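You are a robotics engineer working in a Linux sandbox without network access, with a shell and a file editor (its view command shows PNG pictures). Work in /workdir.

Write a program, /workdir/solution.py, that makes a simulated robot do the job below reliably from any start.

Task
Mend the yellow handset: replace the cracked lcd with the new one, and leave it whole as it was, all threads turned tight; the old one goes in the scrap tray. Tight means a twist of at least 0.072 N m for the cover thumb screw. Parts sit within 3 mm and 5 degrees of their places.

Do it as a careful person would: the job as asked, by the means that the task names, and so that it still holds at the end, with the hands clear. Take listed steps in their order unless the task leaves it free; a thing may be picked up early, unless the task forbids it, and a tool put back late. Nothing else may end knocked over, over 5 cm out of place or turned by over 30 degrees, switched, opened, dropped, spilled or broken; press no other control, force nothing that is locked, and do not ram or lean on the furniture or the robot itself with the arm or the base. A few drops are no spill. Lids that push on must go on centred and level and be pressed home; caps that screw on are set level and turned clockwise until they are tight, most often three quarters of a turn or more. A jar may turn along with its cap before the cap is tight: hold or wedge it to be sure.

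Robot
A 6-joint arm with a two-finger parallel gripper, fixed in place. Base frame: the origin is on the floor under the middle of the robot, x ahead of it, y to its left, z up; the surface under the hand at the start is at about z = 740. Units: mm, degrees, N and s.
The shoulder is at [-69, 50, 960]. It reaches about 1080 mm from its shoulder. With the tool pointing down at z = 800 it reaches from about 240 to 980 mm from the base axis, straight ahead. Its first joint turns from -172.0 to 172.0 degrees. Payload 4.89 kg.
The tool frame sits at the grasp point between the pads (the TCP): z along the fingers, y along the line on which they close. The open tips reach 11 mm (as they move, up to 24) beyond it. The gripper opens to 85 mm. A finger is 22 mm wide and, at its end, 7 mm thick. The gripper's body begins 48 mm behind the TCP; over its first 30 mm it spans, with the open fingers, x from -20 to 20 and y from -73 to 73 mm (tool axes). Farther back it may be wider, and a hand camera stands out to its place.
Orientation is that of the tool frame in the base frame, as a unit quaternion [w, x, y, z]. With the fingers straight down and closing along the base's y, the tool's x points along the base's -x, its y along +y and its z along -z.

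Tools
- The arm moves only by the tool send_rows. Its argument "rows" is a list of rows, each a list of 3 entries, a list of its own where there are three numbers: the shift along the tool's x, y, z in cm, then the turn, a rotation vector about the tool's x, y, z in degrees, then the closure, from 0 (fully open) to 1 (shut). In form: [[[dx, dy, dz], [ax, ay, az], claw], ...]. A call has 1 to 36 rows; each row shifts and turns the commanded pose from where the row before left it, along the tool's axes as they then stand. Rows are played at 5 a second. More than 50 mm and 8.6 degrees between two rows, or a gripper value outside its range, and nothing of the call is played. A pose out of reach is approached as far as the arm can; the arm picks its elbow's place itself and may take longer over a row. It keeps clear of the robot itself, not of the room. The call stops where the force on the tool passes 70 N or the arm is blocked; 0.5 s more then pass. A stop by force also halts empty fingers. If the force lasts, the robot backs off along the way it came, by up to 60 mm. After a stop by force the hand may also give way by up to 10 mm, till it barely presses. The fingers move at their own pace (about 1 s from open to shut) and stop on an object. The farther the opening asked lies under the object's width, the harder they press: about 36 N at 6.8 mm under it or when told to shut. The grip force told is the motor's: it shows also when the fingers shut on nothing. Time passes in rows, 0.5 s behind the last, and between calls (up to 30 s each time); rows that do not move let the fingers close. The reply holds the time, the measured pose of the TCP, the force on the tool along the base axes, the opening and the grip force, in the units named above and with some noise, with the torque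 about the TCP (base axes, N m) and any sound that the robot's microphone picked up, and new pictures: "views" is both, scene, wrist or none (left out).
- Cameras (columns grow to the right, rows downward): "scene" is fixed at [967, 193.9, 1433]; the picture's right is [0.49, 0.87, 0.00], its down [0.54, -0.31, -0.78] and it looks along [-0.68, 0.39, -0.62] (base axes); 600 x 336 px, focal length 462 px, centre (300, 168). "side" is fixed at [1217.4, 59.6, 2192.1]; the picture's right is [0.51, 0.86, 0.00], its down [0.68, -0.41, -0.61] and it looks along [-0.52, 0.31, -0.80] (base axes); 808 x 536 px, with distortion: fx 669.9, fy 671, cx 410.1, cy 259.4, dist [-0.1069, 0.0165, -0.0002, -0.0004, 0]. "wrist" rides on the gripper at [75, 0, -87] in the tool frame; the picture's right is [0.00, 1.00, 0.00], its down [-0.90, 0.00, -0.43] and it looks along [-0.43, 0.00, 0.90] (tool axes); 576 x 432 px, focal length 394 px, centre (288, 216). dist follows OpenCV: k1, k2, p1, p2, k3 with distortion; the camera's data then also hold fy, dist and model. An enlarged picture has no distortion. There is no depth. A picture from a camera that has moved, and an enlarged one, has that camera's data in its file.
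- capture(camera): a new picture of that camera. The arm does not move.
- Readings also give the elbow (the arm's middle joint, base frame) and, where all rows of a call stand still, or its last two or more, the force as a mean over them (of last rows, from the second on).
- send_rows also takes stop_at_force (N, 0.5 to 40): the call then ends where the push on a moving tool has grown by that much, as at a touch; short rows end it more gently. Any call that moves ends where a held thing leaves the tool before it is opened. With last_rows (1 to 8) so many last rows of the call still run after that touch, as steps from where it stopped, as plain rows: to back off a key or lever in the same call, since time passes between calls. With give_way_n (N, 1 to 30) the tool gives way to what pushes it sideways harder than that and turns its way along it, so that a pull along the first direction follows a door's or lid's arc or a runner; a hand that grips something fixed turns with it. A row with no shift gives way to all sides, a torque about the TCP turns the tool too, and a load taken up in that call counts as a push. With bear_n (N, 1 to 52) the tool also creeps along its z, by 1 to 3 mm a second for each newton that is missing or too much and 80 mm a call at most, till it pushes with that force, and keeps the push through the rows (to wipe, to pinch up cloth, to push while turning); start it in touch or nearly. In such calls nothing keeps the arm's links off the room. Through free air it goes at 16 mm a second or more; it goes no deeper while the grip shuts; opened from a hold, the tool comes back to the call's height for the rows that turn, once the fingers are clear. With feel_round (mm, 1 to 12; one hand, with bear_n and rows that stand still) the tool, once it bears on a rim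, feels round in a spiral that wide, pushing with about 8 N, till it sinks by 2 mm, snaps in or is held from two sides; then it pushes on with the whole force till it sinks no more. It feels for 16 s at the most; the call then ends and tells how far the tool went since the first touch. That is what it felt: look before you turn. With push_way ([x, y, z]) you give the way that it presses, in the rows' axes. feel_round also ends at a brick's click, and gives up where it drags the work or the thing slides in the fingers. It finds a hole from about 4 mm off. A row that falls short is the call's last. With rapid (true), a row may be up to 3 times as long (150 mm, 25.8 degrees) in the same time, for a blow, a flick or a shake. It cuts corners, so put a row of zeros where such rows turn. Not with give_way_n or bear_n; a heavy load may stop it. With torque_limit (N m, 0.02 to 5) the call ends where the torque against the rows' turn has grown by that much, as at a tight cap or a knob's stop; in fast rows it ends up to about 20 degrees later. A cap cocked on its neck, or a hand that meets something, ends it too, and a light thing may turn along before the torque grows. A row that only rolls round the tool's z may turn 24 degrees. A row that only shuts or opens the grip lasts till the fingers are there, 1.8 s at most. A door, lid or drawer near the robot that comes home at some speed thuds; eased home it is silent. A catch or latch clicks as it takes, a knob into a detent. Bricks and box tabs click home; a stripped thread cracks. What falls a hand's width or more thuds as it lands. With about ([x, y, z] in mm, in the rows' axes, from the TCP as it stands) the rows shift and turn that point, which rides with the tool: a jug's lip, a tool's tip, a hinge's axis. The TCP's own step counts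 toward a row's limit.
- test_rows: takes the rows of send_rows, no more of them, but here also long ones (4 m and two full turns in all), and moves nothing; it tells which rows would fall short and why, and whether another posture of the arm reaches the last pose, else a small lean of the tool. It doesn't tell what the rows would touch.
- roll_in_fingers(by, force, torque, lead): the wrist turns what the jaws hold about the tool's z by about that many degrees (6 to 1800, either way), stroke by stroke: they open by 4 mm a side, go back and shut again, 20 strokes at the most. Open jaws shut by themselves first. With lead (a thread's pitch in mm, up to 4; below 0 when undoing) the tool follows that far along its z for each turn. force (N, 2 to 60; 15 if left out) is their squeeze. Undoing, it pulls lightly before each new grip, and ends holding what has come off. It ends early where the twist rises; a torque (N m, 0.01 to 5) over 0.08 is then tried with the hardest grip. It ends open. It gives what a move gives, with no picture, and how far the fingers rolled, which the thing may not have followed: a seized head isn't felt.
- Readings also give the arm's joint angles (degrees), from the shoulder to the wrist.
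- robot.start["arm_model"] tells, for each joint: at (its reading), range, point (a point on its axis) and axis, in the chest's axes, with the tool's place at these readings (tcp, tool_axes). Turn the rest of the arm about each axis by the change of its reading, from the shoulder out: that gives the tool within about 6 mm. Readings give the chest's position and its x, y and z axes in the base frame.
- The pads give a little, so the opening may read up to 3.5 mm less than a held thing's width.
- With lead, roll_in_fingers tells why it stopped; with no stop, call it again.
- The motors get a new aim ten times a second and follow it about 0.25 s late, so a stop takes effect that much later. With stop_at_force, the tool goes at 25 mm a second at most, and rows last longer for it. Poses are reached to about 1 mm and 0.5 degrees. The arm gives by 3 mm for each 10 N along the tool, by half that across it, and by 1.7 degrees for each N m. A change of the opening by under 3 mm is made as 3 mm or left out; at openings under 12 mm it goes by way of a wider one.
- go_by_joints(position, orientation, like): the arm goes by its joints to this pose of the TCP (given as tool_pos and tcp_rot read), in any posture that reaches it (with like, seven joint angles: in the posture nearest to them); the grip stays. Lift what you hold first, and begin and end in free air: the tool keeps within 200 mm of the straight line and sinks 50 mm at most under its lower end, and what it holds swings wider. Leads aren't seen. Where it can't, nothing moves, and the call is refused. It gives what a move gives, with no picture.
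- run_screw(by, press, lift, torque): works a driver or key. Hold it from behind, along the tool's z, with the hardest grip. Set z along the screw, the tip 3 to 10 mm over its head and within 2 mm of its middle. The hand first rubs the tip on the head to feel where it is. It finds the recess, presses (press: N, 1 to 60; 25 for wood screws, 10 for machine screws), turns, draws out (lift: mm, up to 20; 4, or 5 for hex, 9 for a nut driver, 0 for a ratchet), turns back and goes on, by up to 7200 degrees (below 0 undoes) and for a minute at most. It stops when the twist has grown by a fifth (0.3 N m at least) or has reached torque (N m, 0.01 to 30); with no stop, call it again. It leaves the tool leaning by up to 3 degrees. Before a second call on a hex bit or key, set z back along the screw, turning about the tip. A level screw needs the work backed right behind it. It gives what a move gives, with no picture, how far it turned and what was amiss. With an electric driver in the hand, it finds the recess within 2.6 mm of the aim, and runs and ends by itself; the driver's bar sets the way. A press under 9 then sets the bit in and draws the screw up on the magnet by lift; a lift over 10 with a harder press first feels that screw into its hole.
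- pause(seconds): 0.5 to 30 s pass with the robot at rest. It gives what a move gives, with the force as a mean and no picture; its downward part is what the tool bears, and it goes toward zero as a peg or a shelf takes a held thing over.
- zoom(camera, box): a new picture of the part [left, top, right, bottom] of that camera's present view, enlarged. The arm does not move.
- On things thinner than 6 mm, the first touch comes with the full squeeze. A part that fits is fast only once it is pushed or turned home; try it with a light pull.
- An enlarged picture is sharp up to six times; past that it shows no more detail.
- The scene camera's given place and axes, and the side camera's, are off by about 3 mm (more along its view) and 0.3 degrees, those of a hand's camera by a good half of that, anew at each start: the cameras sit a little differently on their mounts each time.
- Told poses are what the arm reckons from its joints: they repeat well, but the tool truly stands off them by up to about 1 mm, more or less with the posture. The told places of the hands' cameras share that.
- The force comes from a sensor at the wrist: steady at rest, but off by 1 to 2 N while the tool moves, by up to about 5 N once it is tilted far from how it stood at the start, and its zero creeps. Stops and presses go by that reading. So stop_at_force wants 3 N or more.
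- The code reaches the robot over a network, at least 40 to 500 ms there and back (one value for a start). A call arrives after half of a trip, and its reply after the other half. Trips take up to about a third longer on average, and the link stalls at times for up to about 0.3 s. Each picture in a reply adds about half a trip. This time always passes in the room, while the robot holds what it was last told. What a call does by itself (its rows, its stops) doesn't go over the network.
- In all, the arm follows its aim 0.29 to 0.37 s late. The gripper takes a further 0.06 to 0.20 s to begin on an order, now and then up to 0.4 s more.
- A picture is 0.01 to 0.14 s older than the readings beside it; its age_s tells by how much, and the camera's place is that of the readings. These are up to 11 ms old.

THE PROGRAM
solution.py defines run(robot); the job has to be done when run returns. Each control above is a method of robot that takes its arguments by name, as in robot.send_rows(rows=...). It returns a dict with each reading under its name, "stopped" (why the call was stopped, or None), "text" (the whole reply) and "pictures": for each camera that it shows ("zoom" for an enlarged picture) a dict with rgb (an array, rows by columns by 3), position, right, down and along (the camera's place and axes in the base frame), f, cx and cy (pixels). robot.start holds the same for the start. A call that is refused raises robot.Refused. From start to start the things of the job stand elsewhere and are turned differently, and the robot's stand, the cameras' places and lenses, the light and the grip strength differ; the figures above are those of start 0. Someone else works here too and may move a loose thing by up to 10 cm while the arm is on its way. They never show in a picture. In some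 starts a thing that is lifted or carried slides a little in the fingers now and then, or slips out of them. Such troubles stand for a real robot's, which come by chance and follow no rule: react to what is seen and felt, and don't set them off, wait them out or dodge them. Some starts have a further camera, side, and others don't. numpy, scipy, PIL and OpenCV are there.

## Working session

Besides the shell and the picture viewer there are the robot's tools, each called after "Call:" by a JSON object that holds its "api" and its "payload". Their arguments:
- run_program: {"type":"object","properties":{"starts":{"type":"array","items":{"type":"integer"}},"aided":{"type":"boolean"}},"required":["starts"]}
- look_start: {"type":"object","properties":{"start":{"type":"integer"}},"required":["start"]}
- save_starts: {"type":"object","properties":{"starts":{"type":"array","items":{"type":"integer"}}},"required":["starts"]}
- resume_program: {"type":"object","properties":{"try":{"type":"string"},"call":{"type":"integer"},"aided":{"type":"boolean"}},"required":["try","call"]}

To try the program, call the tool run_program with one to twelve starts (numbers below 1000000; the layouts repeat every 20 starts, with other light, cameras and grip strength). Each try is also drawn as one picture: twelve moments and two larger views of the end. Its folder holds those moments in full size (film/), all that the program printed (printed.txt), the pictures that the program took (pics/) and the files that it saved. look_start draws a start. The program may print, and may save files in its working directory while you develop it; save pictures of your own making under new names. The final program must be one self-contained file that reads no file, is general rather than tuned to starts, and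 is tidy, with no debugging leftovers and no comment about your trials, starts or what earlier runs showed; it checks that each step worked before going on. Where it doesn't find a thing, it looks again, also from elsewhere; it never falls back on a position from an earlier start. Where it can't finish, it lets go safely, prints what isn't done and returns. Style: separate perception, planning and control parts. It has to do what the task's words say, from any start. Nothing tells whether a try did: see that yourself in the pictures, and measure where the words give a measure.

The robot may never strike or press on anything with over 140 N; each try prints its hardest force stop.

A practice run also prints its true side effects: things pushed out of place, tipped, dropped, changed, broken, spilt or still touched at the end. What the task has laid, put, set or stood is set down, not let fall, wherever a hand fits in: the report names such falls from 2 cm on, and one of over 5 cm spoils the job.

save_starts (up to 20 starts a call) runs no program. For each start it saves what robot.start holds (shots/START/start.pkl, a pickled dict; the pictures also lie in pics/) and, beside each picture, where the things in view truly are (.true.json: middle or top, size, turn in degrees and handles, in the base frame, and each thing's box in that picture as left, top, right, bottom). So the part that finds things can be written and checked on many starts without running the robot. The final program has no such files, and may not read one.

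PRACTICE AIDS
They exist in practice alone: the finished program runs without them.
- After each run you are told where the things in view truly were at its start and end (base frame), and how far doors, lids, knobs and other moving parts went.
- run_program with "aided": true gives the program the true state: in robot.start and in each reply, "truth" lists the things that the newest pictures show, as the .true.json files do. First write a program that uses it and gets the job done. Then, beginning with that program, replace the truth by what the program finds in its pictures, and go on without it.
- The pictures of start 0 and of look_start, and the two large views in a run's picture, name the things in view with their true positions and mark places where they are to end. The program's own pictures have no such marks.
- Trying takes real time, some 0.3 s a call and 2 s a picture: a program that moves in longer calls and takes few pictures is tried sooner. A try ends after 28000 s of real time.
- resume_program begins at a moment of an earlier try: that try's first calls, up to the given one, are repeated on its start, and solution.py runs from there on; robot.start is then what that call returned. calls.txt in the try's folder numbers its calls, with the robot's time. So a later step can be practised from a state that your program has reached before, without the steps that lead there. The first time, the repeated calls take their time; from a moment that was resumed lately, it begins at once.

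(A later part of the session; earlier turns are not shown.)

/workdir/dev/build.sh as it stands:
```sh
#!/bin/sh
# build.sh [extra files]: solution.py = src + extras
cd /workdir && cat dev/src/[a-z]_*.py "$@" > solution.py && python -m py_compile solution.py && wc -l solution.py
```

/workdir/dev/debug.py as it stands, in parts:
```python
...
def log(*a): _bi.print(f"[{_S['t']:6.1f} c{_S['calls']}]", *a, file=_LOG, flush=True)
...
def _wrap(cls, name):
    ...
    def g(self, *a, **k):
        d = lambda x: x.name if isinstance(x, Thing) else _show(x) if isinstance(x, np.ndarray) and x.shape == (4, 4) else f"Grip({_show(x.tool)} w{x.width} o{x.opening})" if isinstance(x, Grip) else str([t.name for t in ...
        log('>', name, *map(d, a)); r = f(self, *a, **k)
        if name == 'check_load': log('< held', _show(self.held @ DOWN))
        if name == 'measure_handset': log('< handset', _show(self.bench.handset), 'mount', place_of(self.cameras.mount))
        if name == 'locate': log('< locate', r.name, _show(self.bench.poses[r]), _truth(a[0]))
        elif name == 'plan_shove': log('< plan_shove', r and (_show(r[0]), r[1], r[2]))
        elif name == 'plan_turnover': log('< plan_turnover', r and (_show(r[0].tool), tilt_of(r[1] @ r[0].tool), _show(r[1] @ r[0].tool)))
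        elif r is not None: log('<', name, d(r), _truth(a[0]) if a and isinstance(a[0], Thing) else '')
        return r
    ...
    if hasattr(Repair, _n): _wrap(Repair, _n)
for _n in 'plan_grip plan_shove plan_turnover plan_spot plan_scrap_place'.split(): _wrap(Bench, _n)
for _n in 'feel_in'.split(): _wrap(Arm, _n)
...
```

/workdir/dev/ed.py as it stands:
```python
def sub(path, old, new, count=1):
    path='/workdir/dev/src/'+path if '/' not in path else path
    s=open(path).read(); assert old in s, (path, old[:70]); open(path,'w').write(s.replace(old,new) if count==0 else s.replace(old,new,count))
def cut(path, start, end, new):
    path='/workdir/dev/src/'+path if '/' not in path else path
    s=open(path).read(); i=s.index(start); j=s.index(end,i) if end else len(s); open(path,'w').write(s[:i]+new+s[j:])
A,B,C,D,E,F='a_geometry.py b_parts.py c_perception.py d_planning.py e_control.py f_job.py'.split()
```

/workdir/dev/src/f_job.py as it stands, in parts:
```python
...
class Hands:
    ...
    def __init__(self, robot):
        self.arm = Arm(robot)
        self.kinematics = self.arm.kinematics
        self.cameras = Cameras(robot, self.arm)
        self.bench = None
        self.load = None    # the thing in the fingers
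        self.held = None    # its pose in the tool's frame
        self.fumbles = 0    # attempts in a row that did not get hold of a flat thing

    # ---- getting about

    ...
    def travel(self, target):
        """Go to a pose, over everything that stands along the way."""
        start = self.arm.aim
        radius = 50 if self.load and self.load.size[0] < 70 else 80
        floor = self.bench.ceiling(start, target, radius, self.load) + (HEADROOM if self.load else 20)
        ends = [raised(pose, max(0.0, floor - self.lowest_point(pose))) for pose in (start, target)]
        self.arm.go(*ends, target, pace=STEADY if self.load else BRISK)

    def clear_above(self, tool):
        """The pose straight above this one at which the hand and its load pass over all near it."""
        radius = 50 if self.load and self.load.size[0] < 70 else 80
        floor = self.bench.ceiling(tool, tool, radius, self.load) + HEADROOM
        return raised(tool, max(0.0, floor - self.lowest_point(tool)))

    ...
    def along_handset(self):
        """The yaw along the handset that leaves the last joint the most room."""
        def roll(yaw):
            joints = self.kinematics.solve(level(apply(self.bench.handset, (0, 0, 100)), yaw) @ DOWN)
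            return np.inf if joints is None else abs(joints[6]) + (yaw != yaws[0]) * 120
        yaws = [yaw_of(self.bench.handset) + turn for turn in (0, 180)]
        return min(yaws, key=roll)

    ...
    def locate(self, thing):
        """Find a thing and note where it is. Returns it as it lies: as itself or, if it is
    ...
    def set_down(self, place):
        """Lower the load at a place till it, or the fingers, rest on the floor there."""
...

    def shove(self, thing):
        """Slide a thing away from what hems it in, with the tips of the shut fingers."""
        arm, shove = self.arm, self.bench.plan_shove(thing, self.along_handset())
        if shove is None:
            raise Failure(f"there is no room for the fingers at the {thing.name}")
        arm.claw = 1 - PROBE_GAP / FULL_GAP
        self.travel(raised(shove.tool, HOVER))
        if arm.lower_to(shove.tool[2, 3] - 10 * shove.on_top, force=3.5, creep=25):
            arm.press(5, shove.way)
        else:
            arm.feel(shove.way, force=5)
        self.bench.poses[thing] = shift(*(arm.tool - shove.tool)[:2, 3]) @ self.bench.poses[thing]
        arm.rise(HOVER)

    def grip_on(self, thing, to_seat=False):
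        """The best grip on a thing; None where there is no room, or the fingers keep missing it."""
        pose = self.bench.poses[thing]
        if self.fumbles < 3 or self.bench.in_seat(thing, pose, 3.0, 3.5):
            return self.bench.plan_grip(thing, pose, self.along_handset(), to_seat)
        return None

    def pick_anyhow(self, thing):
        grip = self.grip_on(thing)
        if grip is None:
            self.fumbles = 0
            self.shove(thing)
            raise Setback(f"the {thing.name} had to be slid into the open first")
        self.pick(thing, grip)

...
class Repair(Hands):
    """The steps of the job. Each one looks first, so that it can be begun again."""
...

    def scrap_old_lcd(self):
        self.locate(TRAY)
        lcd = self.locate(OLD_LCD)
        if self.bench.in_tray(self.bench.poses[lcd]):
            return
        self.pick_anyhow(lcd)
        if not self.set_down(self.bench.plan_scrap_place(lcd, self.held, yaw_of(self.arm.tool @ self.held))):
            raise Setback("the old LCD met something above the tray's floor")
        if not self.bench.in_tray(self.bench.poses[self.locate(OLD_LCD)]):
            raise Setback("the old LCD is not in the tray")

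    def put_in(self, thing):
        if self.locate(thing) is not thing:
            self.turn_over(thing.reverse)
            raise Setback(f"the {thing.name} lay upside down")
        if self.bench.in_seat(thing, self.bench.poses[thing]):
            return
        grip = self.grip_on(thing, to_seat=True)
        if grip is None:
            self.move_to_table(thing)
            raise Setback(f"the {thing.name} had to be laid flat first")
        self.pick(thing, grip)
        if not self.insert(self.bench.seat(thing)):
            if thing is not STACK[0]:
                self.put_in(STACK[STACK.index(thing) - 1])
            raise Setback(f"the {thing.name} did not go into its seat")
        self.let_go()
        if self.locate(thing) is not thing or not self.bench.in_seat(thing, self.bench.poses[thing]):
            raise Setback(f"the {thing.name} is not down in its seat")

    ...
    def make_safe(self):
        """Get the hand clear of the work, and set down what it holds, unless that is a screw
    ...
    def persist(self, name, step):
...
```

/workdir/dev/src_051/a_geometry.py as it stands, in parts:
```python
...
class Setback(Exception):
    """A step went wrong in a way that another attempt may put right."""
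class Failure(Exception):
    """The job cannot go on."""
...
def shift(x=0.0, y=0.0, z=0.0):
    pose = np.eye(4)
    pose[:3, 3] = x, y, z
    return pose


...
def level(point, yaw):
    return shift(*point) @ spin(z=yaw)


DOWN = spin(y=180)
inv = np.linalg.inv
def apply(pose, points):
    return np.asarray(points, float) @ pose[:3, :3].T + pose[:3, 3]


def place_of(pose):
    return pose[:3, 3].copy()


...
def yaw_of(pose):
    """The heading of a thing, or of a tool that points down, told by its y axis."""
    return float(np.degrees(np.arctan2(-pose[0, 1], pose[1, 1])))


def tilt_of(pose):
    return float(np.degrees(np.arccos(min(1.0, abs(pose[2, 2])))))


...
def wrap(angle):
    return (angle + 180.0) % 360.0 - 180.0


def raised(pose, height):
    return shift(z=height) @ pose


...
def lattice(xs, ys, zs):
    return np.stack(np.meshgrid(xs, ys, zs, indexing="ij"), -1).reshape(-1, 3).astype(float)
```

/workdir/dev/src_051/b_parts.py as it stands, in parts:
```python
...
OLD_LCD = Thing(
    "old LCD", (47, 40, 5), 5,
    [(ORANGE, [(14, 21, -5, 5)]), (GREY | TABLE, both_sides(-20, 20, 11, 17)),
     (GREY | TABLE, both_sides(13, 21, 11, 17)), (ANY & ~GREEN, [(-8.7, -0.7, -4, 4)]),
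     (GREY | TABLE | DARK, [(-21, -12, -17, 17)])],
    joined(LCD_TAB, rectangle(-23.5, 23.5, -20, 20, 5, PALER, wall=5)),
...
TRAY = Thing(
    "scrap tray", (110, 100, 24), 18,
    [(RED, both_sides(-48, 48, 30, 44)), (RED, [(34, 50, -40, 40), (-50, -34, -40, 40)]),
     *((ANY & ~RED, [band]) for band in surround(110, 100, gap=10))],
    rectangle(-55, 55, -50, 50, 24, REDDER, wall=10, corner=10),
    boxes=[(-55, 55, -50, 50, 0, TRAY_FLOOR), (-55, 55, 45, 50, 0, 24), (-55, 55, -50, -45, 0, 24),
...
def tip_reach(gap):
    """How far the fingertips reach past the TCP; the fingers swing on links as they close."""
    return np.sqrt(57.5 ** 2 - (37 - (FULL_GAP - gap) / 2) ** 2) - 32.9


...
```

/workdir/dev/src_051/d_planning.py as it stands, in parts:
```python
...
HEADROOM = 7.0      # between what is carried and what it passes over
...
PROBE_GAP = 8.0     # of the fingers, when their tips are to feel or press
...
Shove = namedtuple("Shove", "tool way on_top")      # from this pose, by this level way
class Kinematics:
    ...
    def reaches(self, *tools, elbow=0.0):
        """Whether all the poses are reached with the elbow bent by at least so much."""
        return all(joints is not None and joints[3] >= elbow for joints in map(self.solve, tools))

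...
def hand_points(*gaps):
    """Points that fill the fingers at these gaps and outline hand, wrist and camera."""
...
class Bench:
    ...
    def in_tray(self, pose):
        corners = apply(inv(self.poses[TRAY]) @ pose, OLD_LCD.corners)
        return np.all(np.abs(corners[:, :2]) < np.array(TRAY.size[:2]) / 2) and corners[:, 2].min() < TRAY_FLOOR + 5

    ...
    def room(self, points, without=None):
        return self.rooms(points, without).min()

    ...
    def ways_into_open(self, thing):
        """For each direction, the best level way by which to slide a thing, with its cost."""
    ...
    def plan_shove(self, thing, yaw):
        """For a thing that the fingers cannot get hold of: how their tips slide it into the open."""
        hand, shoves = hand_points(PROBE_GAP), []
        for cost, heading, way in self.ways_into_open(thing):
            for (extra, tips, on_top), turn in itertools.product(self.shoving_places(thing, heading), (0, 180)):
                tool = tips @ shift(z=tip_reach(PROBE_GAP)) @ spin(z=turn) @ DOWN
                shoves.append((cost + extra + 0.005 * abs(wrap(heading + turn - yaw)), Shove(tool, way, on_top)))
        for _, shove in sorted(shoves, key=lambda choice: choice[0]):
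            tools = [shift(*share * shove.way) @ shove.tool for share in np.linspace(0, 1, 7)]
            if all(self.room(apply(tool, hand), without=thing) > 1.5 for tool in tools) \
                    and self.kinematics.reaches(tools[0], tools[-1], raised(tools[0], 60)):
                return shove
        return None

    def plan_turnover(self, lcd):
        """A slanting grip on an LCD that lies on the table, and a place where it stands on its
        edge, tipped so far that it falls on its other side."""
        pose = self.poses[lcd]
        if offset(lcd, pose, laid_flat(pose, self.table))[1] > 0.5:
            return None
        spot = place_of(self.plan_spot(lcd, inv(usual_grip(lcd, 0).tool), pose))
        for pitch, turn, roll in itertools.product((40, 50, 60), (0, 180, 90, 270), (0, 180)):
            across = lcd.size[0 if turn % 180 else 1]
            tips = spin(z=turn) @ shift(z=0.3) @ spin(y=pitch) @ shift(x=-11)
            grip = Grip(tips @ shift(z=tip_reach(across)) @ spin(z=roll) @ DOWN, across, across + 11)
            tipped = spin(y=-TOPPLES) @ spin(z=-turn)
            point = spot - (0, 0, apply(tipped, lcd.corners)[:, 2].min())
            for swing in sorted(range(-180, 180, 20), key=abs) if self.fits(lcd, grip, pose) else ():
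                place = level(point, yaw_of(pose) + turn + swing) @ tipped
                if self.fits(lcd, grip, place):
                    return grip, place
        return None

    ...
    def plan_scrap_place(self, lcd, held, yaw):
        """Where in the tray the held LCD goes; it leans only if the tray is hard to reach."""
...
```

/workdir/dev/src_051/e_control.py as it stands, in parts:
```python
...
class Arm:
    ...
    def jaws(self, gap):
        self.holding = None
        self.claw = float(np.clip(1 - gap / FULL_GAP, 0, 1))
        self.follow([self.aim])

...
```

```bash
cd /workdir && cp -r dev/src dev/src_052 && sed -n 95,290p dev/src/c_perception.py
```

```text
                 (light < 0.55 * table, DARK),
                 ((b - a > 0.1) & (b < 0.38), GREY)]
        return np.select(*zip(*rules), OTHER).astype(np.uint16)


def search(view, thing, centre, radius, most=3, least=0.6):
    """Level poses within radius of centre (at its height) where the thing's colours match."""
    step = 2.0
    inner = int(radius / step)
    outer = inner + int((np.hypot(*thing.size[:2]) / 2 + 32) / step)
    ticks = np.arange(-outer, outer + 1) * step
    grid = lattice(ticks, ticks, [thing.face]).reshape(len(ticks), len(ticks), 3)
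    from_above = view.sample(view.colours, grid + centre)
    window = np.arange(-inner, inner + 1) * step
    within = np.hypot(window[:, None], window) <= radius
    found = []
    for yaw in range(0, 360, 6):
        frame = level(centre, yaw)
        turning = cv2.getRotationMatrix2D((outer, outer), -yaw, 1.0)
        colours = cv2.warpAffine(from_above, turning, from_above.shape, flags=cv2.INTER_NEAREST)
        score = 0.0
        for classes, rectangles in thing.patches:
            sums = cv2.integral((colours & classes > 0).astype(np.uint8))
            hits = area = 0
            for bounds in rectangles:
                x0, x1, y0, y1 = np.round(np.array(bounds) / step).astype(int) + (0, 1, 0, 1)
                at = [[sums[outer - inner + x:outer + inner + x + 1, outer - inner + y:outer + inner + y + 1]
                       for y in (y0, y1)] for x in (x0, x1)]
                hits = hits + at[1][1] - at[1][0] - at[0][1] + at[0][0]
                area += (x1 - x0) * (y1 - y0)
            score = score + np.log(hits.astype(np.float32) / area + 0.01)
        score = np.exp(score / len(thing.patches)) * within
        for _ in range(most):
            i, j = np.unravel_index(score.argmax(), score.shape)
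            found.append((score[i, j], frame @ shift(window[i], window[j])))
            score[max(0, i - 15):i + 15, max(0, j - 15):j + 15] = 0
    best, apart = [], 0.7 * thing.size[0]
    for score, pose in sorted(found, key=lambda entry: -entry[0]):
        if score >= least and all(np.linalg.norm(place_of(pose) - place_of(p)) > apart for p in best):
            best.append(pose)
    return best[:most]


def match_edges(view, edges, pose, reach):
    """Seek the edges within reach of where the pose puts them.

    Returns the model points that were found, their pixels, the directions across them (scaled
    to give mm), and the number of points that the view could have shown.
    """
    points = apply(pose, edges.points)
    normals = edges.normals @ pose[:3, :3].T
    rays = view.pose[:3, 3] - points
    height = rays @ pose[:3, 2]
    wall_seen = edges.walls * (rays * normals).sum(1) / np.maximum(height, 1.0)
    offsets = np.linspace(-reach - 1, reach + 1, 61)
    lines = points[:, None] + offsets[:, None] * normals[:, None]
    usable = (view.sample(view.clear, lines).min(1) > 0) & (height > 0) & (wall_seen < 0.35)

    profiles = (view.sample(view.rgb, lines, cv2.INTER_LINEAR) * edges.mixes[:, None]).sum(-1)
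    pixels = view.project(points)
    along = view.project(points + np.cross(pose[:3, 2], normals)) - pixels
    across = np.c_[along[:, 1], -along[:, 0]] / (np.linalg.norm(along, axis=1, keepdims=True) + 1e-9)
    scale = ((view.project(points + normals) - pixels) * across).sum(1)
    usable &= np.abs(scale) > 0.2
    if not usable.any():
        return points[:0], pixels[:0], pixels[:0], 0

    spacing = offsets[1] - offsets[0]
    span = int(np.clip(round(1.0 / np.median(np.abs(scale[usable])) / spacing), 1, 12))
    drops = profiles[:, :-2 * span] - profiles[:, 2 * span:]
    drops = cv2.blur(drops, (span | 1, 1))
    middle = offsets[span:-span]
    peaks = np.zeros(drops.shape, bool)
    peaks[:, 1:-1] = (drops[:, 1:-1] >= drops[:, :-2]) & (drops[:, 1:-1] > drops[:, 2:])
    merit = np.sqrt(drops.clip(0)) * peaks * np.exp(-0.5 * (middle / reach) ** 2)
    rows, best = np.arange(len(points)), merit.argmax(1).clip(1, len(middle) - 2)
    before, peak, after = (drops[rows, best + i] for i in (-1, 0, 1))
    offset = middle[best] + 0.5 * spacing * (before - after) / np.minimum(before - 2 * peak + after, -1e-6)
    found = usable & (merit.max(1) > 0) & (peak > 4.0)
    targets = view.project(points[found] + offset[found, None] * normals[found])
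    return edges.points[found], targets, across[found] / scale[found, None], int(usable.sum())


def least_misses(misses, state, sigma, noise):
    """Robust Gauss-Newton steps on misses(state), with a prior of width sigma about zero."""
    for _ in range(4):
        miss = misses(state)
        slopes = np.array([misses(state + 0.01 * unit) - miss for unit in np.eye(len(state))]).T / 0.01
        weights = (noise * (1 + (miss / noise) ** 2)) ** -2
        normal = slopes.T @ (slopes * weights[:, None]) + np.diag(sigma ** -2)
        state = state - np.linalg.solve(normal, slopes.T @ (weights * miss) + state / sigma ** 2)
    return state


def edge_misses(views, matches, pose, correction=np.eye(4)):
    return np.concatenate([
        ((view.project(apply(pose, points), view.pose @ correction) - targets) * across).sum(1)
        for view, (points, targets, across, _) in zip(views, matches)])


def fit(thing, guess, views, slack, reaches=(5, 4, 3, 2, 1.2, 0.8)):
    """Fit a thing's edges to the views. The support is the share of the edges in sight that
    were found where they belong; seen is the share of all its edges that were in sight."""
    state = np.zeros(6)
    for reach in reaches:
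        matches = [match_edges(view, thing.edges, guess @ nudge(state), reach) for view in views]
        state = least_misses(lambda step: edge_misses(views, matches, guess @ nudge(step)),
                             state, np.array(slack, float), 0.4 * reach)
    pose = guess @ nudge(state)
    in_sight = sum(match[3] for match in matches)
    pixel = np.concatenate([np.linalg.norm(match[2], axis=1) for match in matches])
    agreeing = (np.abs(edge_misses(views, matches, pose)) < np.maximum(0.5, 0.8 * pixel)).sum()
    return Fit(pose, agreeing / max(in_sight, 1), in_sight / len(views) / len(thing.edges.points))


def calibrate(thing, guess, poses, views):
    """From a level thing's poses as each view saw it, find its true pose and the correction
    of the hand camera's told place that makes the views agree. The guess gives its height."""
    matches = [match_edges(view, thing.edges, pose, 0.8) for view, pose in zip(views, poses)]
    sigma = np.array([20, 20, 0.05, 0.03, 0.03, 20, 2, 2, 3, 0.2, 0.2, 0.2])
    state = np.zeros(12)
    for noise in (10, 3, 1, 0.3):
        state = least_misses(
            lambda step: edge_misses(views, matches, guess @ nudge(step[:6]), nudge(step[6:])),
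            state, sigma, noise)
    return guess @ nudge(state[:6]), nudge(state[6:])


def merit(found):
    return found.support * min(1.0, found.seen / 0.35)


def has_sticker(pose, views):
    """Whether an LCD bears the green sticker that only the new one has."""
    spot = apply(pose, lattice(np.linspace(-8, -1, 4), np.linspace(-3.5, 3.5, 4), [NEW_LCD.face]))
    return max(np.mean(view.sample(view.colours, spot[None]) == GREEN) for view in views) > 0.3


def variants(thing):
    """The shifts and turns by which a pose that was found by the thing's colours may be off."""
    if thing is TRAY:
        return [shift(x, y) @ spin(z=turn) for turn in (0, 90) for x, y in ((0, 0), (5, 5), (5, -5), (-5, 5), (-5, -5))]
    turns = (0, 180) if thing is COVER else (0, 90) if thing.name == LCD_GLASS.name else (0,)
    return [spin(z=turn) for turn in turns]


def best_fit(thing, guesses, views, slack):
    """The best of the fits from several guesses, or None if none of them is convincing."""
    fits = [fit(thing, guess @ variant, views, slack) for guess in guesses for variant in variants(thing)]
    if thing in LCDS:
        fits = [found for found in fits if has_sticker(found.pose, views) == (thing is NEW_LCD)]
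    found = max(fits, key=merit, default=None)
    return found if found is not None and merit(found) > 0.6 else None


def offset(thing, pose, other):
    """How far the thing's corners lie apart in two poses, at most: sideways and in height."""
    apart = apply(pose, thing.corners) - apply(other, thing.corners)
    return np.hypot(apart[:, 0], apart[:, 1]).max(), np.abs(apart[:, 2]).max()


def fit_held(thing, held, view):
    """A held thing's pose in the tool's frame. It may have slid, but lies midway between the pads."""
    if thing in LCDS:       # their grey outline is easily mistaken for what lies behind it
        thing = replace(thing, edges=Edges(*(column[thing.edges.walls == 0] for column in thing.edges)))
    found = fit(thing, view.tool @ held, [view], SAME_PLANE)
    slack = (10, 0.3, 5, 0.1, 15, 0.3) if abs(held[1, 1]) > 0.7 else (0.3, 10, 5, 15, 0.1, 0.3)
    slides = [(0, 0, 0)] if found.support > 0.8 else itertools.product((0, -6, 6), (0, 4), (0, -10, 10))
    slid = max((fit(thing, view.tool @ shift(x, 0, z) @ spin(y=pitch) @ held, [view], slack)
                for x, z, pitch in slides), key=merit)
    if slid.support > max(0.75, found.support + 0.05):
        found = slid
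    if found.support > 0.55:
        held = inv(view.tool) @ found.pose
    return shift(y=-held[1, 3]) @ held


def fit_anyhow(thing, rough, table, views):
    """Fit a thing that may lie higher than was thought, or aslant."""
    guesses = [guess for height, view in itertools.product((0, 7, 14, 22, 32, 42), views)
               for guess in search(view, thing, (*rough[:2, 3], table + height), 30, most=1, least=0.3)]
    found = best_fit(thing, guesses, views, ANY_POSE)
    if found is not None and merit(found) > 0.8:
        return found
    face = shift(z=thing.face)
    tips = [face @ spin(*tip) @ inv(face) for tip in ((0, 0), (25, 0), (-25, 0), (50, 0), (-50, 0), (0, 25), (0, -25))]
    return best_fit(thing, [guess @ tip for guess in guesses for tip in tips], views, ANY_POSE)


# A screw mirrors what is around it, so it is told by the run of its edges alone.

Sighting = namedtuple("Sighting", "score centre axis")      # of a screw's head
EDGE_BINS = 12


def edge_maps(view, scale, tolerance, sharpness):
```

```bash
cd /workdir && python - <<'P'
exec(open('/workdir/dev/ed.py').read())
sub(D,'''        hand, shoves = hand_points(PROBE_GAP), []
        for cost, heading, way in self.ways_into_open(thing):''','''        shoves = []
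        for cost, heading, way in self.ways_into_open(thing):''')
cut(D,'''        for _, shove in sorted(shoves, key=lambda choice: choice[0]):''','''    def plan_turnover''','''        return self.best_shove(thing, shoves)

    def plan_flattening(self, lcd, yaw):
        """For an LCD that leans on the tray's wall: how the fingertips bear on it, as high up as
        they can, and draw it to the middle."""
        pose, shoves = self.poses[lcd], []
        way = (place_of(self.poses[TRAY]) - place_of(pose)) * (1, 1, 0)
        for top, turn in itertools.product(apply(pose, lattice([-8, 0, 8], [-8, 0, 8], [lcd.face])), (0, 90, 180, 270)):
            heading = yaw_of(self.poses[TRAY]) + turn
            tool = level(top, heading) @ shift(z=tip_reach(PROBE_GAP)) @ DOWN
            shoves.append((0.005 * abs(wrap(heading - yaw)) - top[2], Shove(tool, way, True)))
        return self.best_shove(lcd, shoves)

    def best_shove(self, thing, shoves):
        """The cheapest of the shoves for which the hand has room and reach, or None."""
        hand = hand_points(PROBE_GAP)
        for _, shove in sorted(shoves, key=lambda choice: choice[0]):
            tools = [shift(*share * shove.way) @ shove.tool for share in np.linspace(0, 1, 7)]
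            if all(self.room(apply(tool, hand), without=thing) > 1.5 for tool in tools) \\
                    and self.kinematics.reaches(tools[0], tools[-1], raised(tools[0], 60)):
                return shove
        return None

''')
sub(D,'''        """For a thing that the fingers cannot get hold of: how their tips slide it into the open."""
''','''        """For a thing that the fingers cannot get hold of: how their tips slide it into the open."""
''')
sub(F,'''    def shove(self, thing):
        """Slide a thing away from what hems it in, with the tips of the shut fingers."""
        arm, shove = self.arm, self.bench.plan_shove(thing, self.along_handset())
        if shove is None:
            raise Failure(f"there is no room for the fingers at the {thing.name}")
        arm.claw''','''    def shove(self, thing, shove):
        """Slide a thing along with the tips of the shut fingers."""
        arm = self.arm
        arm.claw''')
sub(F,'''            self.fumbles = 0
            self.shove(thing)
''','''            self.fumbles, shove = 0, self.bench.plan_shove(thing, self.along_handset())
            if shove is None:
                raise Failure(f"there is no room for the fingers at the {thing.name}")
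            self.shove(thing, shove)
''')
cut(F,'''    def scrap_old_lcd(self):''','''    def put_in(self, thing):''','''    def scrap_old_lcd(self):
        bench = self.bench
        self.locate(TRAY)
        lcd = self.locate(OLD_LCD)
        if not bench.in_tray(bench.poses[lcd]):
            self.pick_anyhow(lcd)
            if not self.set_down(bench.plan_scrap_place(lcd, self.held, yaw_of(self.arm.tool @ self.held))):
                raise Setback("the old LCD met something above the tray's floor")
            lcd = self.locate(OLD_LCD)
        for _ in range(3):
            if not bench.in_tray(bench.poses[lcd]):
                raise Setback("the old LCD is not in the tray")
            shove = bench.plan_flattening(lcd, self.along_handset()) if tilt_of(bench.poses[lcd]) > 10 else None
            if shove is None:
                return
            self.shove(lcd, shove)
            lcd = self.locate(OLD_LCD)

''')
sub('/workdir/dev/debug.py',"plan_grip plan_shove plan_turnover","plan_grip plan_shove plan_flattening plan_turnover")
sub('/workdir/dev/debug.py',"elif name == 'plan_shove':","elif name in ('plan_shove', 'plan_flattening'):")
P
cat > dev/x_rim.py <<'P'

# injected drops of the old LCD at the tray's rim
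_rng = np.random.default_rng(); _NR = globals().get('_NR', 7)
def _rim(self):
    self.persist('scrap', self.scrap_old_lcd)
    for i in range(_NR):
        def again():
            b, arm = self.bench, self.arm
            self.locate(TRAY); lcd = self.locate(OLD_LCD)
            if self.grip_on(lcd) is None:
                self.fumbles = 0; sh = b.plan_flattening(lcd, self.along_handset())
                if sh: self.shove(lcd, sh); raise Setback('test centring')
            self.pick_anyhow(lcd)
            for _ in range(200):
                a = _rng.uniform(0, 2 * np.pi); u = np.array([np.cos(a), np.sin(a)]); u /= np.abs(u).max()
                xy = u * (np.array([52.5, 47.5]) + _rng.uniform(-24, 2))
                place = level(apply(b.poses[TRAY], (*xy, 24 + HEADROOM)), yaw_of(arm.tool @ self.held) + _rng.uniform(-45, 45))
                tool = self.clear_above(place @ inv(self.held))
                if self.kinematics.reaches(tool, raised(tool, 40)) and b.room(apply(tool, hand_points(60)), without=lcd) > 3: break
            self.travel(tool)
            log('=== INJECT', 'rim', xy.round())
            arm.jaws(arm.holding + 5); self.make_safe()
        self.persist('test', again)
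        self.persist('scrap', self.scrap_old_lcd)
        t = _S['truth'].get('cracked lcd'); tr = _S['truth'].get('scrap tray')
        log('=== RESULT', t and (np.array(t['centre']) - tr['centre']).round(), t and t.get('tilt'), tr['centre'], tr['yaw'])
_steps2 = Repair.steps
def _steps3(self):
    for s in _steps2(self):
        if s[0] == 'scrapping the old LCD':
            yield s[0], lambda: _rim(self); return
        yield s
Repair.steps = _steps3
def print(*a):
    log('##', *a)
    if not a[0].startswith('While'): _bi.print(f"[{_S['t']:.0f}]", *a)
P
sed -i 's/            yield s\[0\], lambda: _rim(self); return/            yield s[0], (lambda: _rim(self))\n            return/' dev/x_rim.py
sh dev/build.sh dev/debug.py dev/x_rim.py; grep -n "truth" runs/051_start120/log.txt | head -5
```

```text
2290 solution.py
82:[  58.8 c23] < locate new LCD [497.6  437.91 752.18] y158.66 t0.0,-0.2 truth [498.0, 438.0, 754.0] y159.0 t0
92:[  68.0 c27] < locate screw stand [390.42 669.29 739.22] y0.03 t0.0,-0.0 truth [390.0, 670.0, 746.0] y0.0 t0
141:[ 169.9 c64] < confirm [390.56 669.64 739.22] y-0.09 t0.0,0.0 truth [390.0, 670.0, 746.0] y0.0 t0
167:[ 197.4 c75] < locate screw stand [390.31 669.37 739.21] y-0.03 t0.0,0.0 truth [390.0, 670.0, 746.0] y0.0 t0
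220:[ 310.1 c116] < confirm [390.65 669.55 739.21] y-0.07 t0.0,0.0 truth [390.0, 670.0, 746.0] y0.0 t0
```

Call:
{"api": "run_program", "payload": {"starts": [100,101,102,103,104,105,106,107,108,109,110,111], "aided": true}}

```text
start 100: the program ran to its end; ended at 2109 s after 720 calls; force stops 0; side effects: hs scrap was pushed out of place; picture: runs/053_start100/film.png
truly, at the start (base frame, mm): new lcd middle [498.0, 438.0, 754.0], turned 159.0 degrees; handset chassis middle [390.0, 555.0, 768.0], turned 0.0 degrees; handset back cover middle [390.0, 555.0, 778.0], turned 0.0 degrees; handset front cover middle [390.0, 555.0, 770.0], turned 0.0 degrees; cover thumb screw middle [334.0, 555.0, 784.0], turned 0.0 degrees; cover thumb screw middle [443.0, 555.0, 784.0], turned 0.0 degrees; scrap top [590.0, 670.0, 744.0], turned 0.0 degrees; parts rest middle [508.0, 469.0, 746.0], turned 11.0 degrees
truly, at the end (base frame, mm): new lcd middle [498.0, 438.0, 754.0], turned 159.0 degrees; handset main board middle [226.0, 430.0, 742.0], turned 0.0 degrees; handset chassis middle [610.0, 360.0, 747.0], turned 0.0 degrees; handset battery middle [609.0, 360.0, 755.0], turned 0.0 degrees; handset back cover middle [391.0, 358.0, 745.0], turned 0.0 degrees; handset front cover middle [390.0, 555.0, 770.0], turned 0.0 degrees; loudspeaker middle [569.0, 359.0, 756.0], turned 0.0 degrees; cover thumb screw middle [373.0, 670.0, 753.0], turned 97.0 degrees; cover thumb screw middle [406.0, 670.0, 753.0], turned 103.0 degrees; cracked lcd middle [758.0, 514.0, 746.0], turned -90.0 degrees; scrap top [758.0, 535.0, 744.0], turned 0.0 degrees; scrap tray middle [758.0, 535.0, 752.0], turned 0.0 degrees; open phone body middle [875.0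, 532.0, 755.0], turned 0.0 degrees; replacement screen middle [875.0, 628.0, 753.0], turned 0.0 degrees; parts rest middle [875.0, 625.0, 746.0], turned 0.0 degrees; parts rest middle [508.0, 469.0, 746.0], turned 11.0 degrees
[2099] The handset is mended.

start 101: the program ran to its end; ended at 1455 s after 497 calls; force stops 0; side effects: hs scrap was pushed out of place; picture: runs/053_start101/film.png
truly, at the start (base frame, mm): new lcd middle [761.0, 580.0, 742.0], turned 8.0 degrees; handset chassis middle [440.0, 555.0, 768.0], turned 0.0 degrees; handset back cover middle [440.0, 555.0, 778.0], turned 0.0 degrees; handset front cover middle [440.0, 555.0, 770.0], turned 0.0 degrees; cover thumb screw middle [384.0, 555.0, 784.0], turned 0.0 degrees; cover thumb screw middle [493.0, 555.0, 784.0], turned 0.0 degrees; scrap top [640.0, 670.0, 744.0], turned 0.0 degrees; parts rest middle [630.0, 540.0, 746.0], turned 0.0 degrees
truly, at the end (base frame, mm): new lcd middle [761.0, 580.0, 742.0], turned 8.0 degrees; handset main board middle [276.0, 426.0, 742.0], turned 0.0 degrees; handset chassis middle [284.0, 319.0, 747.0], turned 0.0 degrees; handset battery middle [283.0, 318.0, 755.0], turned 0.0 degrees; handset back cover middle [440.0, 447.0, 745.0], turned 0.0 degrees; handset front cover middle [440.0, 555.0, 770.0], turned 0.0 degrees; loudspeaker middle [243.0, 319.0, 756.0], turned 0.0 degrees; handset camera middle [323.0, 319.0, 756.0], turned 0.0 degrees; cover thumb screw middle [425.0, 670.0, 753.0], turned 68.0 degrees; cover thumb screw middle [458.0, 670.0, 753.0], turned 104.0 degrees; cracked lcd middle [672.0, 692.0, 746.0], turned 179.0 degrees; scrap top [695.0, 709.0, 744.0], turned 0.0 degrees; scrap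 tray middle [695.0, 709.0, 752.0], turned 0.0 degrees; parts rest middle [630.0, 540.0, 746.0], turned 0.0 degrees; screw stand middle [441.0, 670.0, 746.0], turned 0.0 degrees; leaflet middle [440.0, 914.0, 873.0], turned 0.0 degrees
[1417] Not done, from scrapping the old LCD on: there is no room for the fingers at the old LCD.

start 102: the program ran to its end; ended at 926 s after 344 calls; force stops 0; side effects: hs scrap was pushed out of place; picture: runs/053_start102/film.png
truly, at the start (base frame, mm): new lcd middle [582.0, 467.0, 754.0], turned 37.0 degrees; handset chassis middle [440.0, 555.0, 768.0], turned 0.0 degrees; handset back cover middle [440.0, 555.0, 778.0], turned 0.0 degrees; handset front cover middle [440.0, 555.0, 770.0], turned 0.0 degrees; cover thumb screw middle [384.0, 555.0, 784.0], turned 0.0 degrees; cover thumb screw middle [493.0, 555.0, 784.0], turned 0.0 degrees; scrap top [640.0, 670.0, 744.0], turned 0.0 degrees; parts rest middle [561.0, 439.0, 746.0], turned 0.0 degrees
truly, at the end (base frame, mm): new lcd middle [582.0, 467.0, 754.0], turned 37.0 degrees; handset main board middle [275.0, 440.0, 742.0], turned 0.0 degrees; handset chassis middle [275.0, 332.0, 747.0], turned 0.0 degrees; handset back cover middle [440.0, 447.0, 745.0], turned 0.0 degrees; handset front cover middle [440.0, 555.0, 770.0], turned 0.0 degrees; cover thumb screw middle [424.0, 670.0, 753.0], turned 99.0 degrees; cover thumb screw middle [458.0, 670.0, 753.0], turned 132.0 degrees; cracked lcd middle [680.0, 690.0, 746.0], turned 0.0 degrees; scrap top [691.0, 714.0, 744.0], turned 0.0 degrees; scrap tray middle [691.0, 714.0, 752.0], turned 0.0 degrees; leaflet middle [568.0, 877.0, 873.0], turned -5.0 degrees; screw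 stand middle [440.0, 670.0, 746.0], turned 0.0 degrees; parts rest middle [561.0, 439.0, 746.0], turned 0.0 degrees; slim battery middle [925.0, 715.0, 754.0], turned 0.0 degrees; replacement screen middle [925.0, 628.0, 753.0], turned 0.0 degrees; parts rest middle [925.0, 625.0, 746.0], turned 0.0 degrees
[889] Not done, from scrapping the old LCD on: there is no room for the fingers at the old LCD.

start 103: the program ran to its end; ended at 1806 s after 634 calls; force stops 0; side effects: hs scrap was pushed out of place; picture: runs/053_start103/film.png
truly, at the start (base frame, mm): new lcd middle [23.0, 630.0, 742.0], turned -123.0 degrees; handset chassis middle [103.0, 753.0, 768.0], turned -45.0 degrees; handset back cover middle [103.0, 753.0, 778.0], turned -45.0 degrees; handset front cover middle [103.0, 753.0, 770.0], turned -45.0 degrees; cover thumb screw middle [63.0, 793.0, 784.0], turned -45.0 degrees; cover thumb screw middle [140.0, 716.0, 784.0], turned -45.0 degrees; scrap top [325.0, 693.0, 744.0], turned -45.0 degrees
truly, at the end (base frame, mm): new lcd middle [23.0, 630.0, 742.0], turned -123.0 degrees; handset main board middle [-96.0, 787.0, 742.0], turned -45.0 degrees; handset chassis middle [-136.0, 674.0, 747.0], turned -45.0 degrees; handset battery middle [-137.0, 675.0, 755.0], turned -45.0 degrees; handset back cover middle [36.0, 496.0, 745.0], turned -45.0 degrees; handset front cover middle [103.0, 753.0, 770.0], turned -45.0 degrees; loudspeaker middle [-165.0, 704.0, 756.0], turned -45.0 degrees; handset camera middle [-109.0, 647.0, 756.0], turned -45.0 degrees; cover thumb screw middle [172.0, 846.0, 753.0], turned 44.0 degrees; cover thumb screw middle [196.0, 823.0, 753.0], turned 48.0 degrees; cracked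 lcd middle [303.0, 642.0, 746.0], turned -135.0 degrees; scrap top [303.0, 642.0, 744.0], turned -46.0 degrees; scrap tray middle [303.0, 642.0, 752.0], turned -46.0 degrees; parts rest middle [217.0, 601.0, 746.0], turned -46.0 degrees; leaflet middle [417.0, 876.0, 873.0], turned -37.0 degrees; screw stand middle [184.0, 834.0, 746.0], turned -45.0 degrees
[1794] The handset is mended.

start 104: the program ran to its end; ended at 1693 s after 579 calls; force stops 0; side effects: hs scrap was pushed out of place; picture: runs/053_start104/film.png
truly, at the start (base frame, mm): new lcd middle [419.0, 397.0, 742.0], turned -50.0 degrees; handset chassis middle [340.0, 505.0, 768.0], turned 0.0 degrees; handset back cover middle [340.0, 505.0, 778.0], turned 0.0 degrees; handset front cover middle [340.0, 505.0, 770.0], turned 0.0 degrees; cover thumb screw middle [284.0, 505.0, 784.0], turned 0.0 degrees; cover thumb screw middle [393.0, 505.0, 784.0], turned 0.0 degrees; scrap top [540.0, 620.0, 744.0], turned 0.0 degrees; screw stand middle [340.0, 620.0, 746.0], turned 0.0 degrees; parts rest middle [140.0, 595.0, 746.0], turned 0.0 degrees; parts rest middle [530.0, 490.0, 746.0], turned 0.0 degrees; scrap tray middle [540.0, 620.0, 752.0], turned 0.0 degrees; leaflet middle [356.0, 862.0, 873.0], turned -1.0 degrees
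truly, at the end (base frame, mm): new lcd middle [419.0, 397.0, 742.0], turned -50.0 degrees; handset main board middle [177.0, 381.0, 742.0], turned 0.0 degrees; handset chassis middle [520.0, 313.0, 747.0], turned 0.0 degrees; handset back cover middle [344.0, 301.0, 745.0], turned 0.0 degrees; handset front cover middle [340.0, 505.0, 770.0], turned 0.0 degrees; cover thumb screw middle [324.0, 620.0, 753.0], turned 129.0 degrees; cover thumb screw middle [357.0, 619.0, 753.0], turned 74.0 degrees; cracked lcd middle [716.0, 659.0, 746.0], turned 5.0 degrees; scrap top [733.0, 678.0, 744.0], turned 0.0 degrees; scrap tray middle [733.0, 678.0, 752.0], turned 0.0 degrees; slim battery middle [825.0, 665.0, 754.0], turned 0.0 degrees; replacement screen middle [825.0, 578.0, 753.0], turned 0.0 degrees; parts rest middle [825.0, 575.0, 746.0], turned 0.0 degrees; parts rest middle [530.0, 490.0, 746.0], turned 0.0 degrees; end stop middle [978.0, 689.0, 753.0], turned 90.0 degrees; screw stand middle [340.0, 620.0, 746.0], turned 0.0 degrees
[1656] Not done, from scrapping the old LCD on: there is no room for the fingers at the old LCD.

start 105: the program ran to its end; ended at 2857 s after 922 calls; force stops 0; side effects: hs scrap was pushed out of place; picture: runs/053_start105/film.png
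truly, at the start (base frame, mm): new lcd middle [592.0, 512.0, 744.0], turned -97.0 degrees; handset chassis middle [440.0, 505.0, 768.0], turned 0.0 degrees; handset back cover middle [440.0, 505.0, 778.0], turned 0.0 degrees; handset front cover middle [440.0, 505.0, 770.0], turned 0.0 degrees; cover thumb screw middle [384.0, 505.0, 784.0], turned 0.0 degrees; cover thumb screw middle [493.0, 505.0, 784.0], turned 0.0 degrees; scrap top [640.0, 620.0, 744.0], turned 0.0 degrees
truly, at the end (base frame, mm): new lcd middle [592.0, 512.0, 744.0], turned -97.0 degrees; handset chassis middle [320.0, 273.0, 747.0], turned 0.0 degrees; handset back cover middle [441.0, 397.0, 745.0], turned 0.0 degrees; handset front cover middle [440.0, 505.0, 770.0], turned 0.0 degrees; cover thumb screw middle [423.0, 620.0, 753.0], turned 121.0 degrees; cover thumb screw middle [458.0, 621.0, 753.0], turned 133.0 degrees; cracked lcd middle [526.0, 633.0, 746.0], turned 1.0 degrees; scrap top [525.0, 634.0, 744.0], turned 1.0 degrees; leaflet middle [554.0, 820.0, 873.0], turned -4.0 degrees; scrap tray middle [525.0, 634.0, 752.0], turned 1.0 degrees; screw stand middle [440.0, 620.0, 746.0], turned 0.0 degrees; parts rest middle [636.0, 495.0, 746.0], turned -8.0 degrees; parts rest middle [240.0, 595.0, 746.0], turned 0.0 degrees
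[2847] The handset is mended.

start 106: the program ran to its end; ended at 880 s after 307 calls; force stops 0; side effects: none; picture: runs/053_start106/film.png
truly, at the start (base frame, mm): new lcd middle [690.0, 469.0, 752.0], turned 7.0 degrees; handset chassis middle [490.0, 555.0, 768.0], turned 0.0 degrees; handset back cover middle [490.0, 555.0, 778.0], turned 0.0 degrees; handset front cover middle [490.0, 555.0, 770.0], turned 0.0 degrees; cover thumb screw middle [434.0, 555.0, 784.0], turned 0.0 degrees; cover thumb screw middle [543.0, 555.0, 784.0], turned 0.0 degrees; scrap top [690.0, 670.0, 744.0], turned 0.0 degrees; parts rest middle [290.0, 645.0, 746.0], turned 0.0 degrees; screw stand middle [490.0, 670.0, 746.0], turned 0.0 degrees; parts rest middle [714.0, 510.0, 746.0], turned -5.0 degrees
truly, at the end (base frame, mm): new lcd middle [690.0, 469.0, 752.0], turned 7.0 degrees; handset main board middle [326.0, 432.0, 742.0], turned 0.0 degrees; handset chassis middle [338.0, 323.0, 747.0], turned 0.0 degrees; handset battery middle [336.0, 323.0, 755.0], turned 0.0 degrees; handset back cover middle [490.0, 447.0, 745.0], turned 0.0 degrees; handset front cover middle [490.0, 555.0, 770.0], turned 0.0 degrees; loudspeaker middle [297.0, 323.0, 756.0], turned 0.0 degrees; handset camera middle [376.0, 323.0, 756.0], turned 0.0 degrees; cover thumb screw middle [473.0, 670.0, 753.0], turned 127.0 degrees; cover thumb screw middle [507.0, 670.0, 753.0], turned 133.0 degrees; cracked lcd middle [688.0, 669.0, 746.0], turned 90.0 degrees; scrap top [714.0, 691.0, 744.0], turned 0.0 degrees; scrap tray middle [714.0, 691.0, 752.0], turned 0.0 degrees; parts rest middle [714.0, 510.0, 746.0], turned -5.0 degrees; screw stand middle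 [490.0, 670.0, 746.0], turned 0.0 degrees; leaflet middle [577.0, 887.0, 873.0], turned 3.0 degrees
[842] Not done, from scrapping the old LCD on: there is no room for the fingers at the old LCD.

start 107: the program ran to its end; ended at 996 s after 389 calls; force stops 0; side effects: hs scrap was pushed out of place; picture: runs/053_start107/film.png
truly, at the start (base frame, mm): new lcd middle [403.0, 494.0, 742.0], turned 77.0 degrees; handset chassis middle [240.0, 605.0, 768.0], turned 0.0 degrees; handset back cover middle [240.0, 605.0, 778.0], turned 0.0 degrees; handset front cover middle [240.0, 605.0, 770.0], turned 0.0 degrees; cover thumb screw middle [184.0, 605.0, 784.0], turned 0.0 degrees; cover thumb screw middle [293.0, 605.0, 784.0], turned 0.0 degrees; scrap top [440.0, 720.0, 744.0], turned 0.0 degrees; screw stand middle [240.0, 720.0, 746.0], turned 0.0 degrees; parts rest middle [430.0, 590.0, 746.0], turned 0.0 degrees; parts rest middle [40.0, 695.0, 746.0], turned 0.0 degrees; scrap tray middle [440.0, 720.0, 752.0], turned 0.0 degrees
truly, at the end (base frame, mm): new lcd middle [403.0, 494.0, 742.0], turned 77.0 degrees; handset main board middle [76.0, 481.0, 742.0], turned 0.0 degrees; handset chassis middle [121.0, 373.0, 747.0], turned 0.0 degrees; handset battery middle [119.0, 373.0, 755.0], turned 0.0 degrees; handset back cover middle [241.0, 497.0, 745.0], turned 0.0 degrees; handset front cover middle [240.0, 605.0, 770.0], turned 0.0 degrees; handset camera middle [159.0, 373.0, 756.0], turned 0.0 degrees; cover thumb screw middle [223.0, 719.0, 753.0], turned 124.0 degrees; cover thumb screw middle [257.0, 720.0, 753.0], turned 131.0 degrees; cracked lcd middle [518.0, 803.0, 746.0], turned -6.0 degrees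; scrap top [536.0, 822.0, 744.0], turned -1.0 degrees; scrap tray middle [536.0, 822.0, 752.0], turned -1.0 degrees; parts rest middle [430.0, 590.0, 746.0], turned 0.0 degrees; leaflet middle [240.0, 964.0, 873.0], turned 0.0 degrees; slim battery middle [725.0, 765.0, 754.0], turned 0.0 degrees; screw stand middle [240.0, 720.0, 746.0], turned 0.0 degrees
[959] Not done, from scrapping the old LCD on: there is no room for the fingers at the old LCD.

start 108: the program ran to its end; ended at 3976 s after 1346 calls; force stops 1, the hardest at 76 N; side effects: hs scrap was pushed out of place; picture: runs/053_start108/film.png
truly, at the start (base frame, mm): new lcd middle [217.0, 520.0, 742.0], turned 20.0 degrees; handset chassis middle [340.0, 505.0, 768.0], turned 0.0 degrees; handset back cover middle [340.0, 505.0, 778.0], turned 0.0 degrees; handset front cover middle [340.0, 505.0, 770.0], turned 0.0 degrees; cover thumb screw middle [284.0, 505.0, 784.0], turned 0.0 degrees; cover thumb screw middle [393.0, 505.0, 784.0], turned 0.0 degrees; scrap top [540.0, 620.0, 744.0], turned 0.0 degrees; parts rest middle [530.0, 490.0, 746.0], turned 0.0 degrees
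truly, at the end (base frame, mm): new lcd middle [220.0, 385.0, 742.0], turned 0.0 degrees; handset main board middle [108.0, 380.0, 742.0], turned 0.0 degrees; handset chassis middle [340.0, 261.0, 747.0], turned 0.0 degrees; handset battery middle [339.0, 261.0, 755.0], turned 0.0 degrees; handset back cover middle [348.0, 397.0, 745.0], turned 0.0 degrees; handset front cover middle [340.0, 505.0, 770.0], turned 0.0 degrees; loudspeaker middle [299.0, 261.0, 756.0], turned 0.0 degrees; handset camera middle [379.0, 261.0, 756.0], turned 0.0 degrees; cover thumb screw middle [323.0, 619.0, 753.0], turned 98.0 degrees; cover thumb screw middle [357.0, 620.0, 753.0], turned 134.0 degrees; cracked lcd middle [578.0, 673.0, 757.0], turned 7.0 degrees; scrap top [613.0, 657.0, 744.0], turned 4.0 degrees; screw stand middle [340.0, 620.0, 746.0], turned 0.0 degrees; parts rest middle [530.0, 490.0, 746.0], turned 0.0 degrees; parts rest middle [140.0, 595.0, 746.0], turned 0.0 degrees; leaflet middle [414.0, 820.0, 873.0], turned -5.0 degrees
[3972] Not done, from scrapping the old LCD on: it went wrong again and again.

start 109: the program ran to its end; ended at 2308 s after 754 calls; force stops 0; side effects: hs scrap was pushed out of place; picture: runs/053_start109/film.png
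truly, at the start (base frame, mm): new lcd middle [605.0, 192.0, 742.0], turned -126.0 degrees; handset chassis middle [605.0, 460.0, 768.0], turned -90.0 degrees; handset back cover middle [605.0, 460.0, 778.0], turned -90.0 degrees; handset front cover middle [605.0, 460.0, 770.0], turned -90.0 degrees; cover thumb screw middle [605.0, 516.0, 784.0], turned -90.0 degrees; cover thumb screw middle [605.0, 407.0, 784.0], turned -90.0 degrees; scrap top [497.0, 454.0, 744.0], turned 79.0 degrees; open phone body middle [582.0, -25.0, 755.0], turned -90.0 degrees; replacement screen middle [678.0, -25.0, 753.0], turned -90.0 degrees; parts rest middle [675.0, -25.0, 746.0], turned -90.0 degrees; parts rest middle [590.0, 270.0, 746.0], turned -90.0 degrees; slim battery middle [765.0, -25.0, 754.0], turned -90.0 degrees; thumb nut middle [725.0, -150.0, 747.0], turned -90.0 degrees; end stop middle [789.0, -178.0, 753.0], turned 0.0 degrees
truly, at the end (base frame, mm): new lcd middle [605.0, 192.0, 742.0], turned -126.0 degrees; handset main board middle [492.0, 742.0, 742.0], turned -101.0 degrees; handset chassis middle [359.0, 605.0, 747.0], turned -98.0 degrees; handset battery middle [360.0, 607.0, 755.0], turned -98.0 degrees; handset back cover middle [380.0, 319.0, 745.0], turned -90.0 degrees; handset front cover middle [605.0, 460.0, 770.0], turned -90.0 degrees; loudspeaker middle [365.0, 646.0, 756.0], turned -98.0 degrees; handset camera middle [354.0, 567.0, 756.0], turned -98.0 degrees; cover thumb screw middle [720.0, 477.0, 753.0], turned 27.0 degrees; cover thumb screw middle [720.0, 443.0, 753.0], turned 34.0 degrees; cracked lcd middle [461.0, 630.0, 746.0], turned -101.0 degrees; scrap top [461.0, 630.0, 744.0], turned 79.0 degrees; scrap tray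 middle [461.0, 630.0, 752.0], turned 79.0 degrees; parts rest middle [695.0, 660.0, 746.0], turned -90.0 degrees; screw stand middle [720.0, 460.0, 746.0], turned -90.0 degrees; parts rest middle [590.0, 270.0, 746.0], turned -90.0 degrees
[2298] The handset is mended.

start 110: the program ran to its end; ended at 2558 s after 826 calls; force stops 0; side effects: hs scrap was pushed out of place; picture: runs/053_start110/film.png
truly, at the start (base frame, mm): new lcd middle [552.0, 556.0, 744.0], turned -152.0 degrees; handset chassis middle [390.0, 555.0, 768.0], turned 0.0 degrees; handset back cover middle [390.0, 555.0, 778.0], turned 0.0 degrees; handset front cover middle [390.0, 555.0, 770.0], turned 0.0 degrees; cover thumb screw middle [334.0, 555.0, 784.0], turned 0.0 degrees; cover thumb screw middle [443.0, 555.0, 784.0], turned 0.0 degrees; scrap top [590.0, 670.0, 744.0], turned 0.0 degrees; parts rest middle [190.0, 645.0, 746.0], turned 0.0 degrees; screw stand middle [390.0, 670.0, 746.0], turned 0.0 degrees; leaflet middle [489.0, 854.0, 873.0], turned -5.0 degrees
truly, at the end (base frame, mm): new lcd middle [545.0, 526.0, 744.0], turned -180.0 degrees; handset main board middle [225.0, 431.0, 742.0], turned 0.0 degrees; handset chassis middle [266.0, 323.0, 747.0], turned 0.0 degrees; handset battery middle [265.0, 323.0, 755.0], turned 0.0 degrees; handset back cover middle [390.0, 447.0, 745.0], turned 0.0 degrees; handset front cover middle [390.0, 555.0, 770.0], turned 0.0 degrees; loudspeaker middle [225.0, 323.0, 756.0], turned 0.0 degrees; handset camera middle [305.0, 323.0, 756.0], turned 0.0 degrees; cover thumb screw middle [373.0, 670.0, 753.0], turned 98.0 degrees; cover thumb screw middle [407.0, 670.0, 753.0], turned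 133.0 degrees; cracked lcd middle [561.0, 574.0, 746.0], turned 2.0 degrees; scrap top [561.0, 598.0, 744.0], turned 0.0 degrees; scrap tray middle [561.0, 598.0, 752.0], turned 0.0 degrees; parts rest middle [597.0, 506.0, 746.0], turned 1.0 degrees; leaflet middle [489.0, 854.0, 873.0], turned -5.0 degrees; screw stand middle [390.0, 670.0, 746.0], turned 0.0 degrees
[2547] The handset is mended.

start 111: the program ran to its end; ended at 1478 s after 543 calls; force stops 0; side effects: none; picture: runs/053_start111/film.png
truly, at the start (base frame, mm): new lcd middle [708.0, 477.0, 752.0], turned 166.0 degrees; handset chassis middle [490.0, 505.0, 768.0], turned 0.0 degrees; handset back cover middle [490.0, 505.0, 778.0], turned 0.0 degrees; handset front cover middle [490.0, 505.0, 770.0], turned 0.0 degrees; cover thumb screw middle [434.0, 505.0, 784.0], turned 0.0 degrees; cover thumb screw middle [543.0, 505.0, 784.0], turned 0.0 degrees; scrap top [690.0, 620.0, 744.0], turned 0.0 degrees; parts rest middle [290.0, 595.0, 746.0], turned 0.0 degrees
truly, at the end (base frame, mm): new lcd middle [708.0, 477.0, 752.0], turned 166.0 degrees; handset main board middle [326.0, 377.0, 742.0], turned 0.0 degrees; handset chassis middle [346.0, 270.0, 747.0], turned 0.0 degrees; handset battery middle [344.0, 270.0, 755.0], turned 0.0 degrees; handset back cover middle [491.0, 398.0, 745.0], turned 0.0 degrees; handset front cover middle [490.0, 505.0, 770.0], turned 0.0 degrees; loudspeaker middle [305.0, 270.0, 756.0], turned 0.0 degrees; handset camera middle [385.0, 270.0, 756.0], turned 0.0 degrees; cover thumb screw middle [473.0, 621.0, 753.0], turned 101.0 degrees; cover thumb screw middle [507.0, 621.0, 753.0], turned 134.0 degrees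; cracked lcd middle [682.0, 581.0, 746.0], turned 106.0 degrees; scrap top [708.0, 593.0, 744.0], turned 0.0 degrees; scrap tray middle [708.0, 593.0, 752.0], turned 0.0 degrees; parts rest middle [690.0, 437.0, 746.0], turned -21.0 degrees; screw stand middle [490.0, 620.0, 746.0], turned 0.0 degrees; leaflet middle [510.0, 851.0, 873.0], turned 0.0 degrees
[1467] The handset is mended.
```

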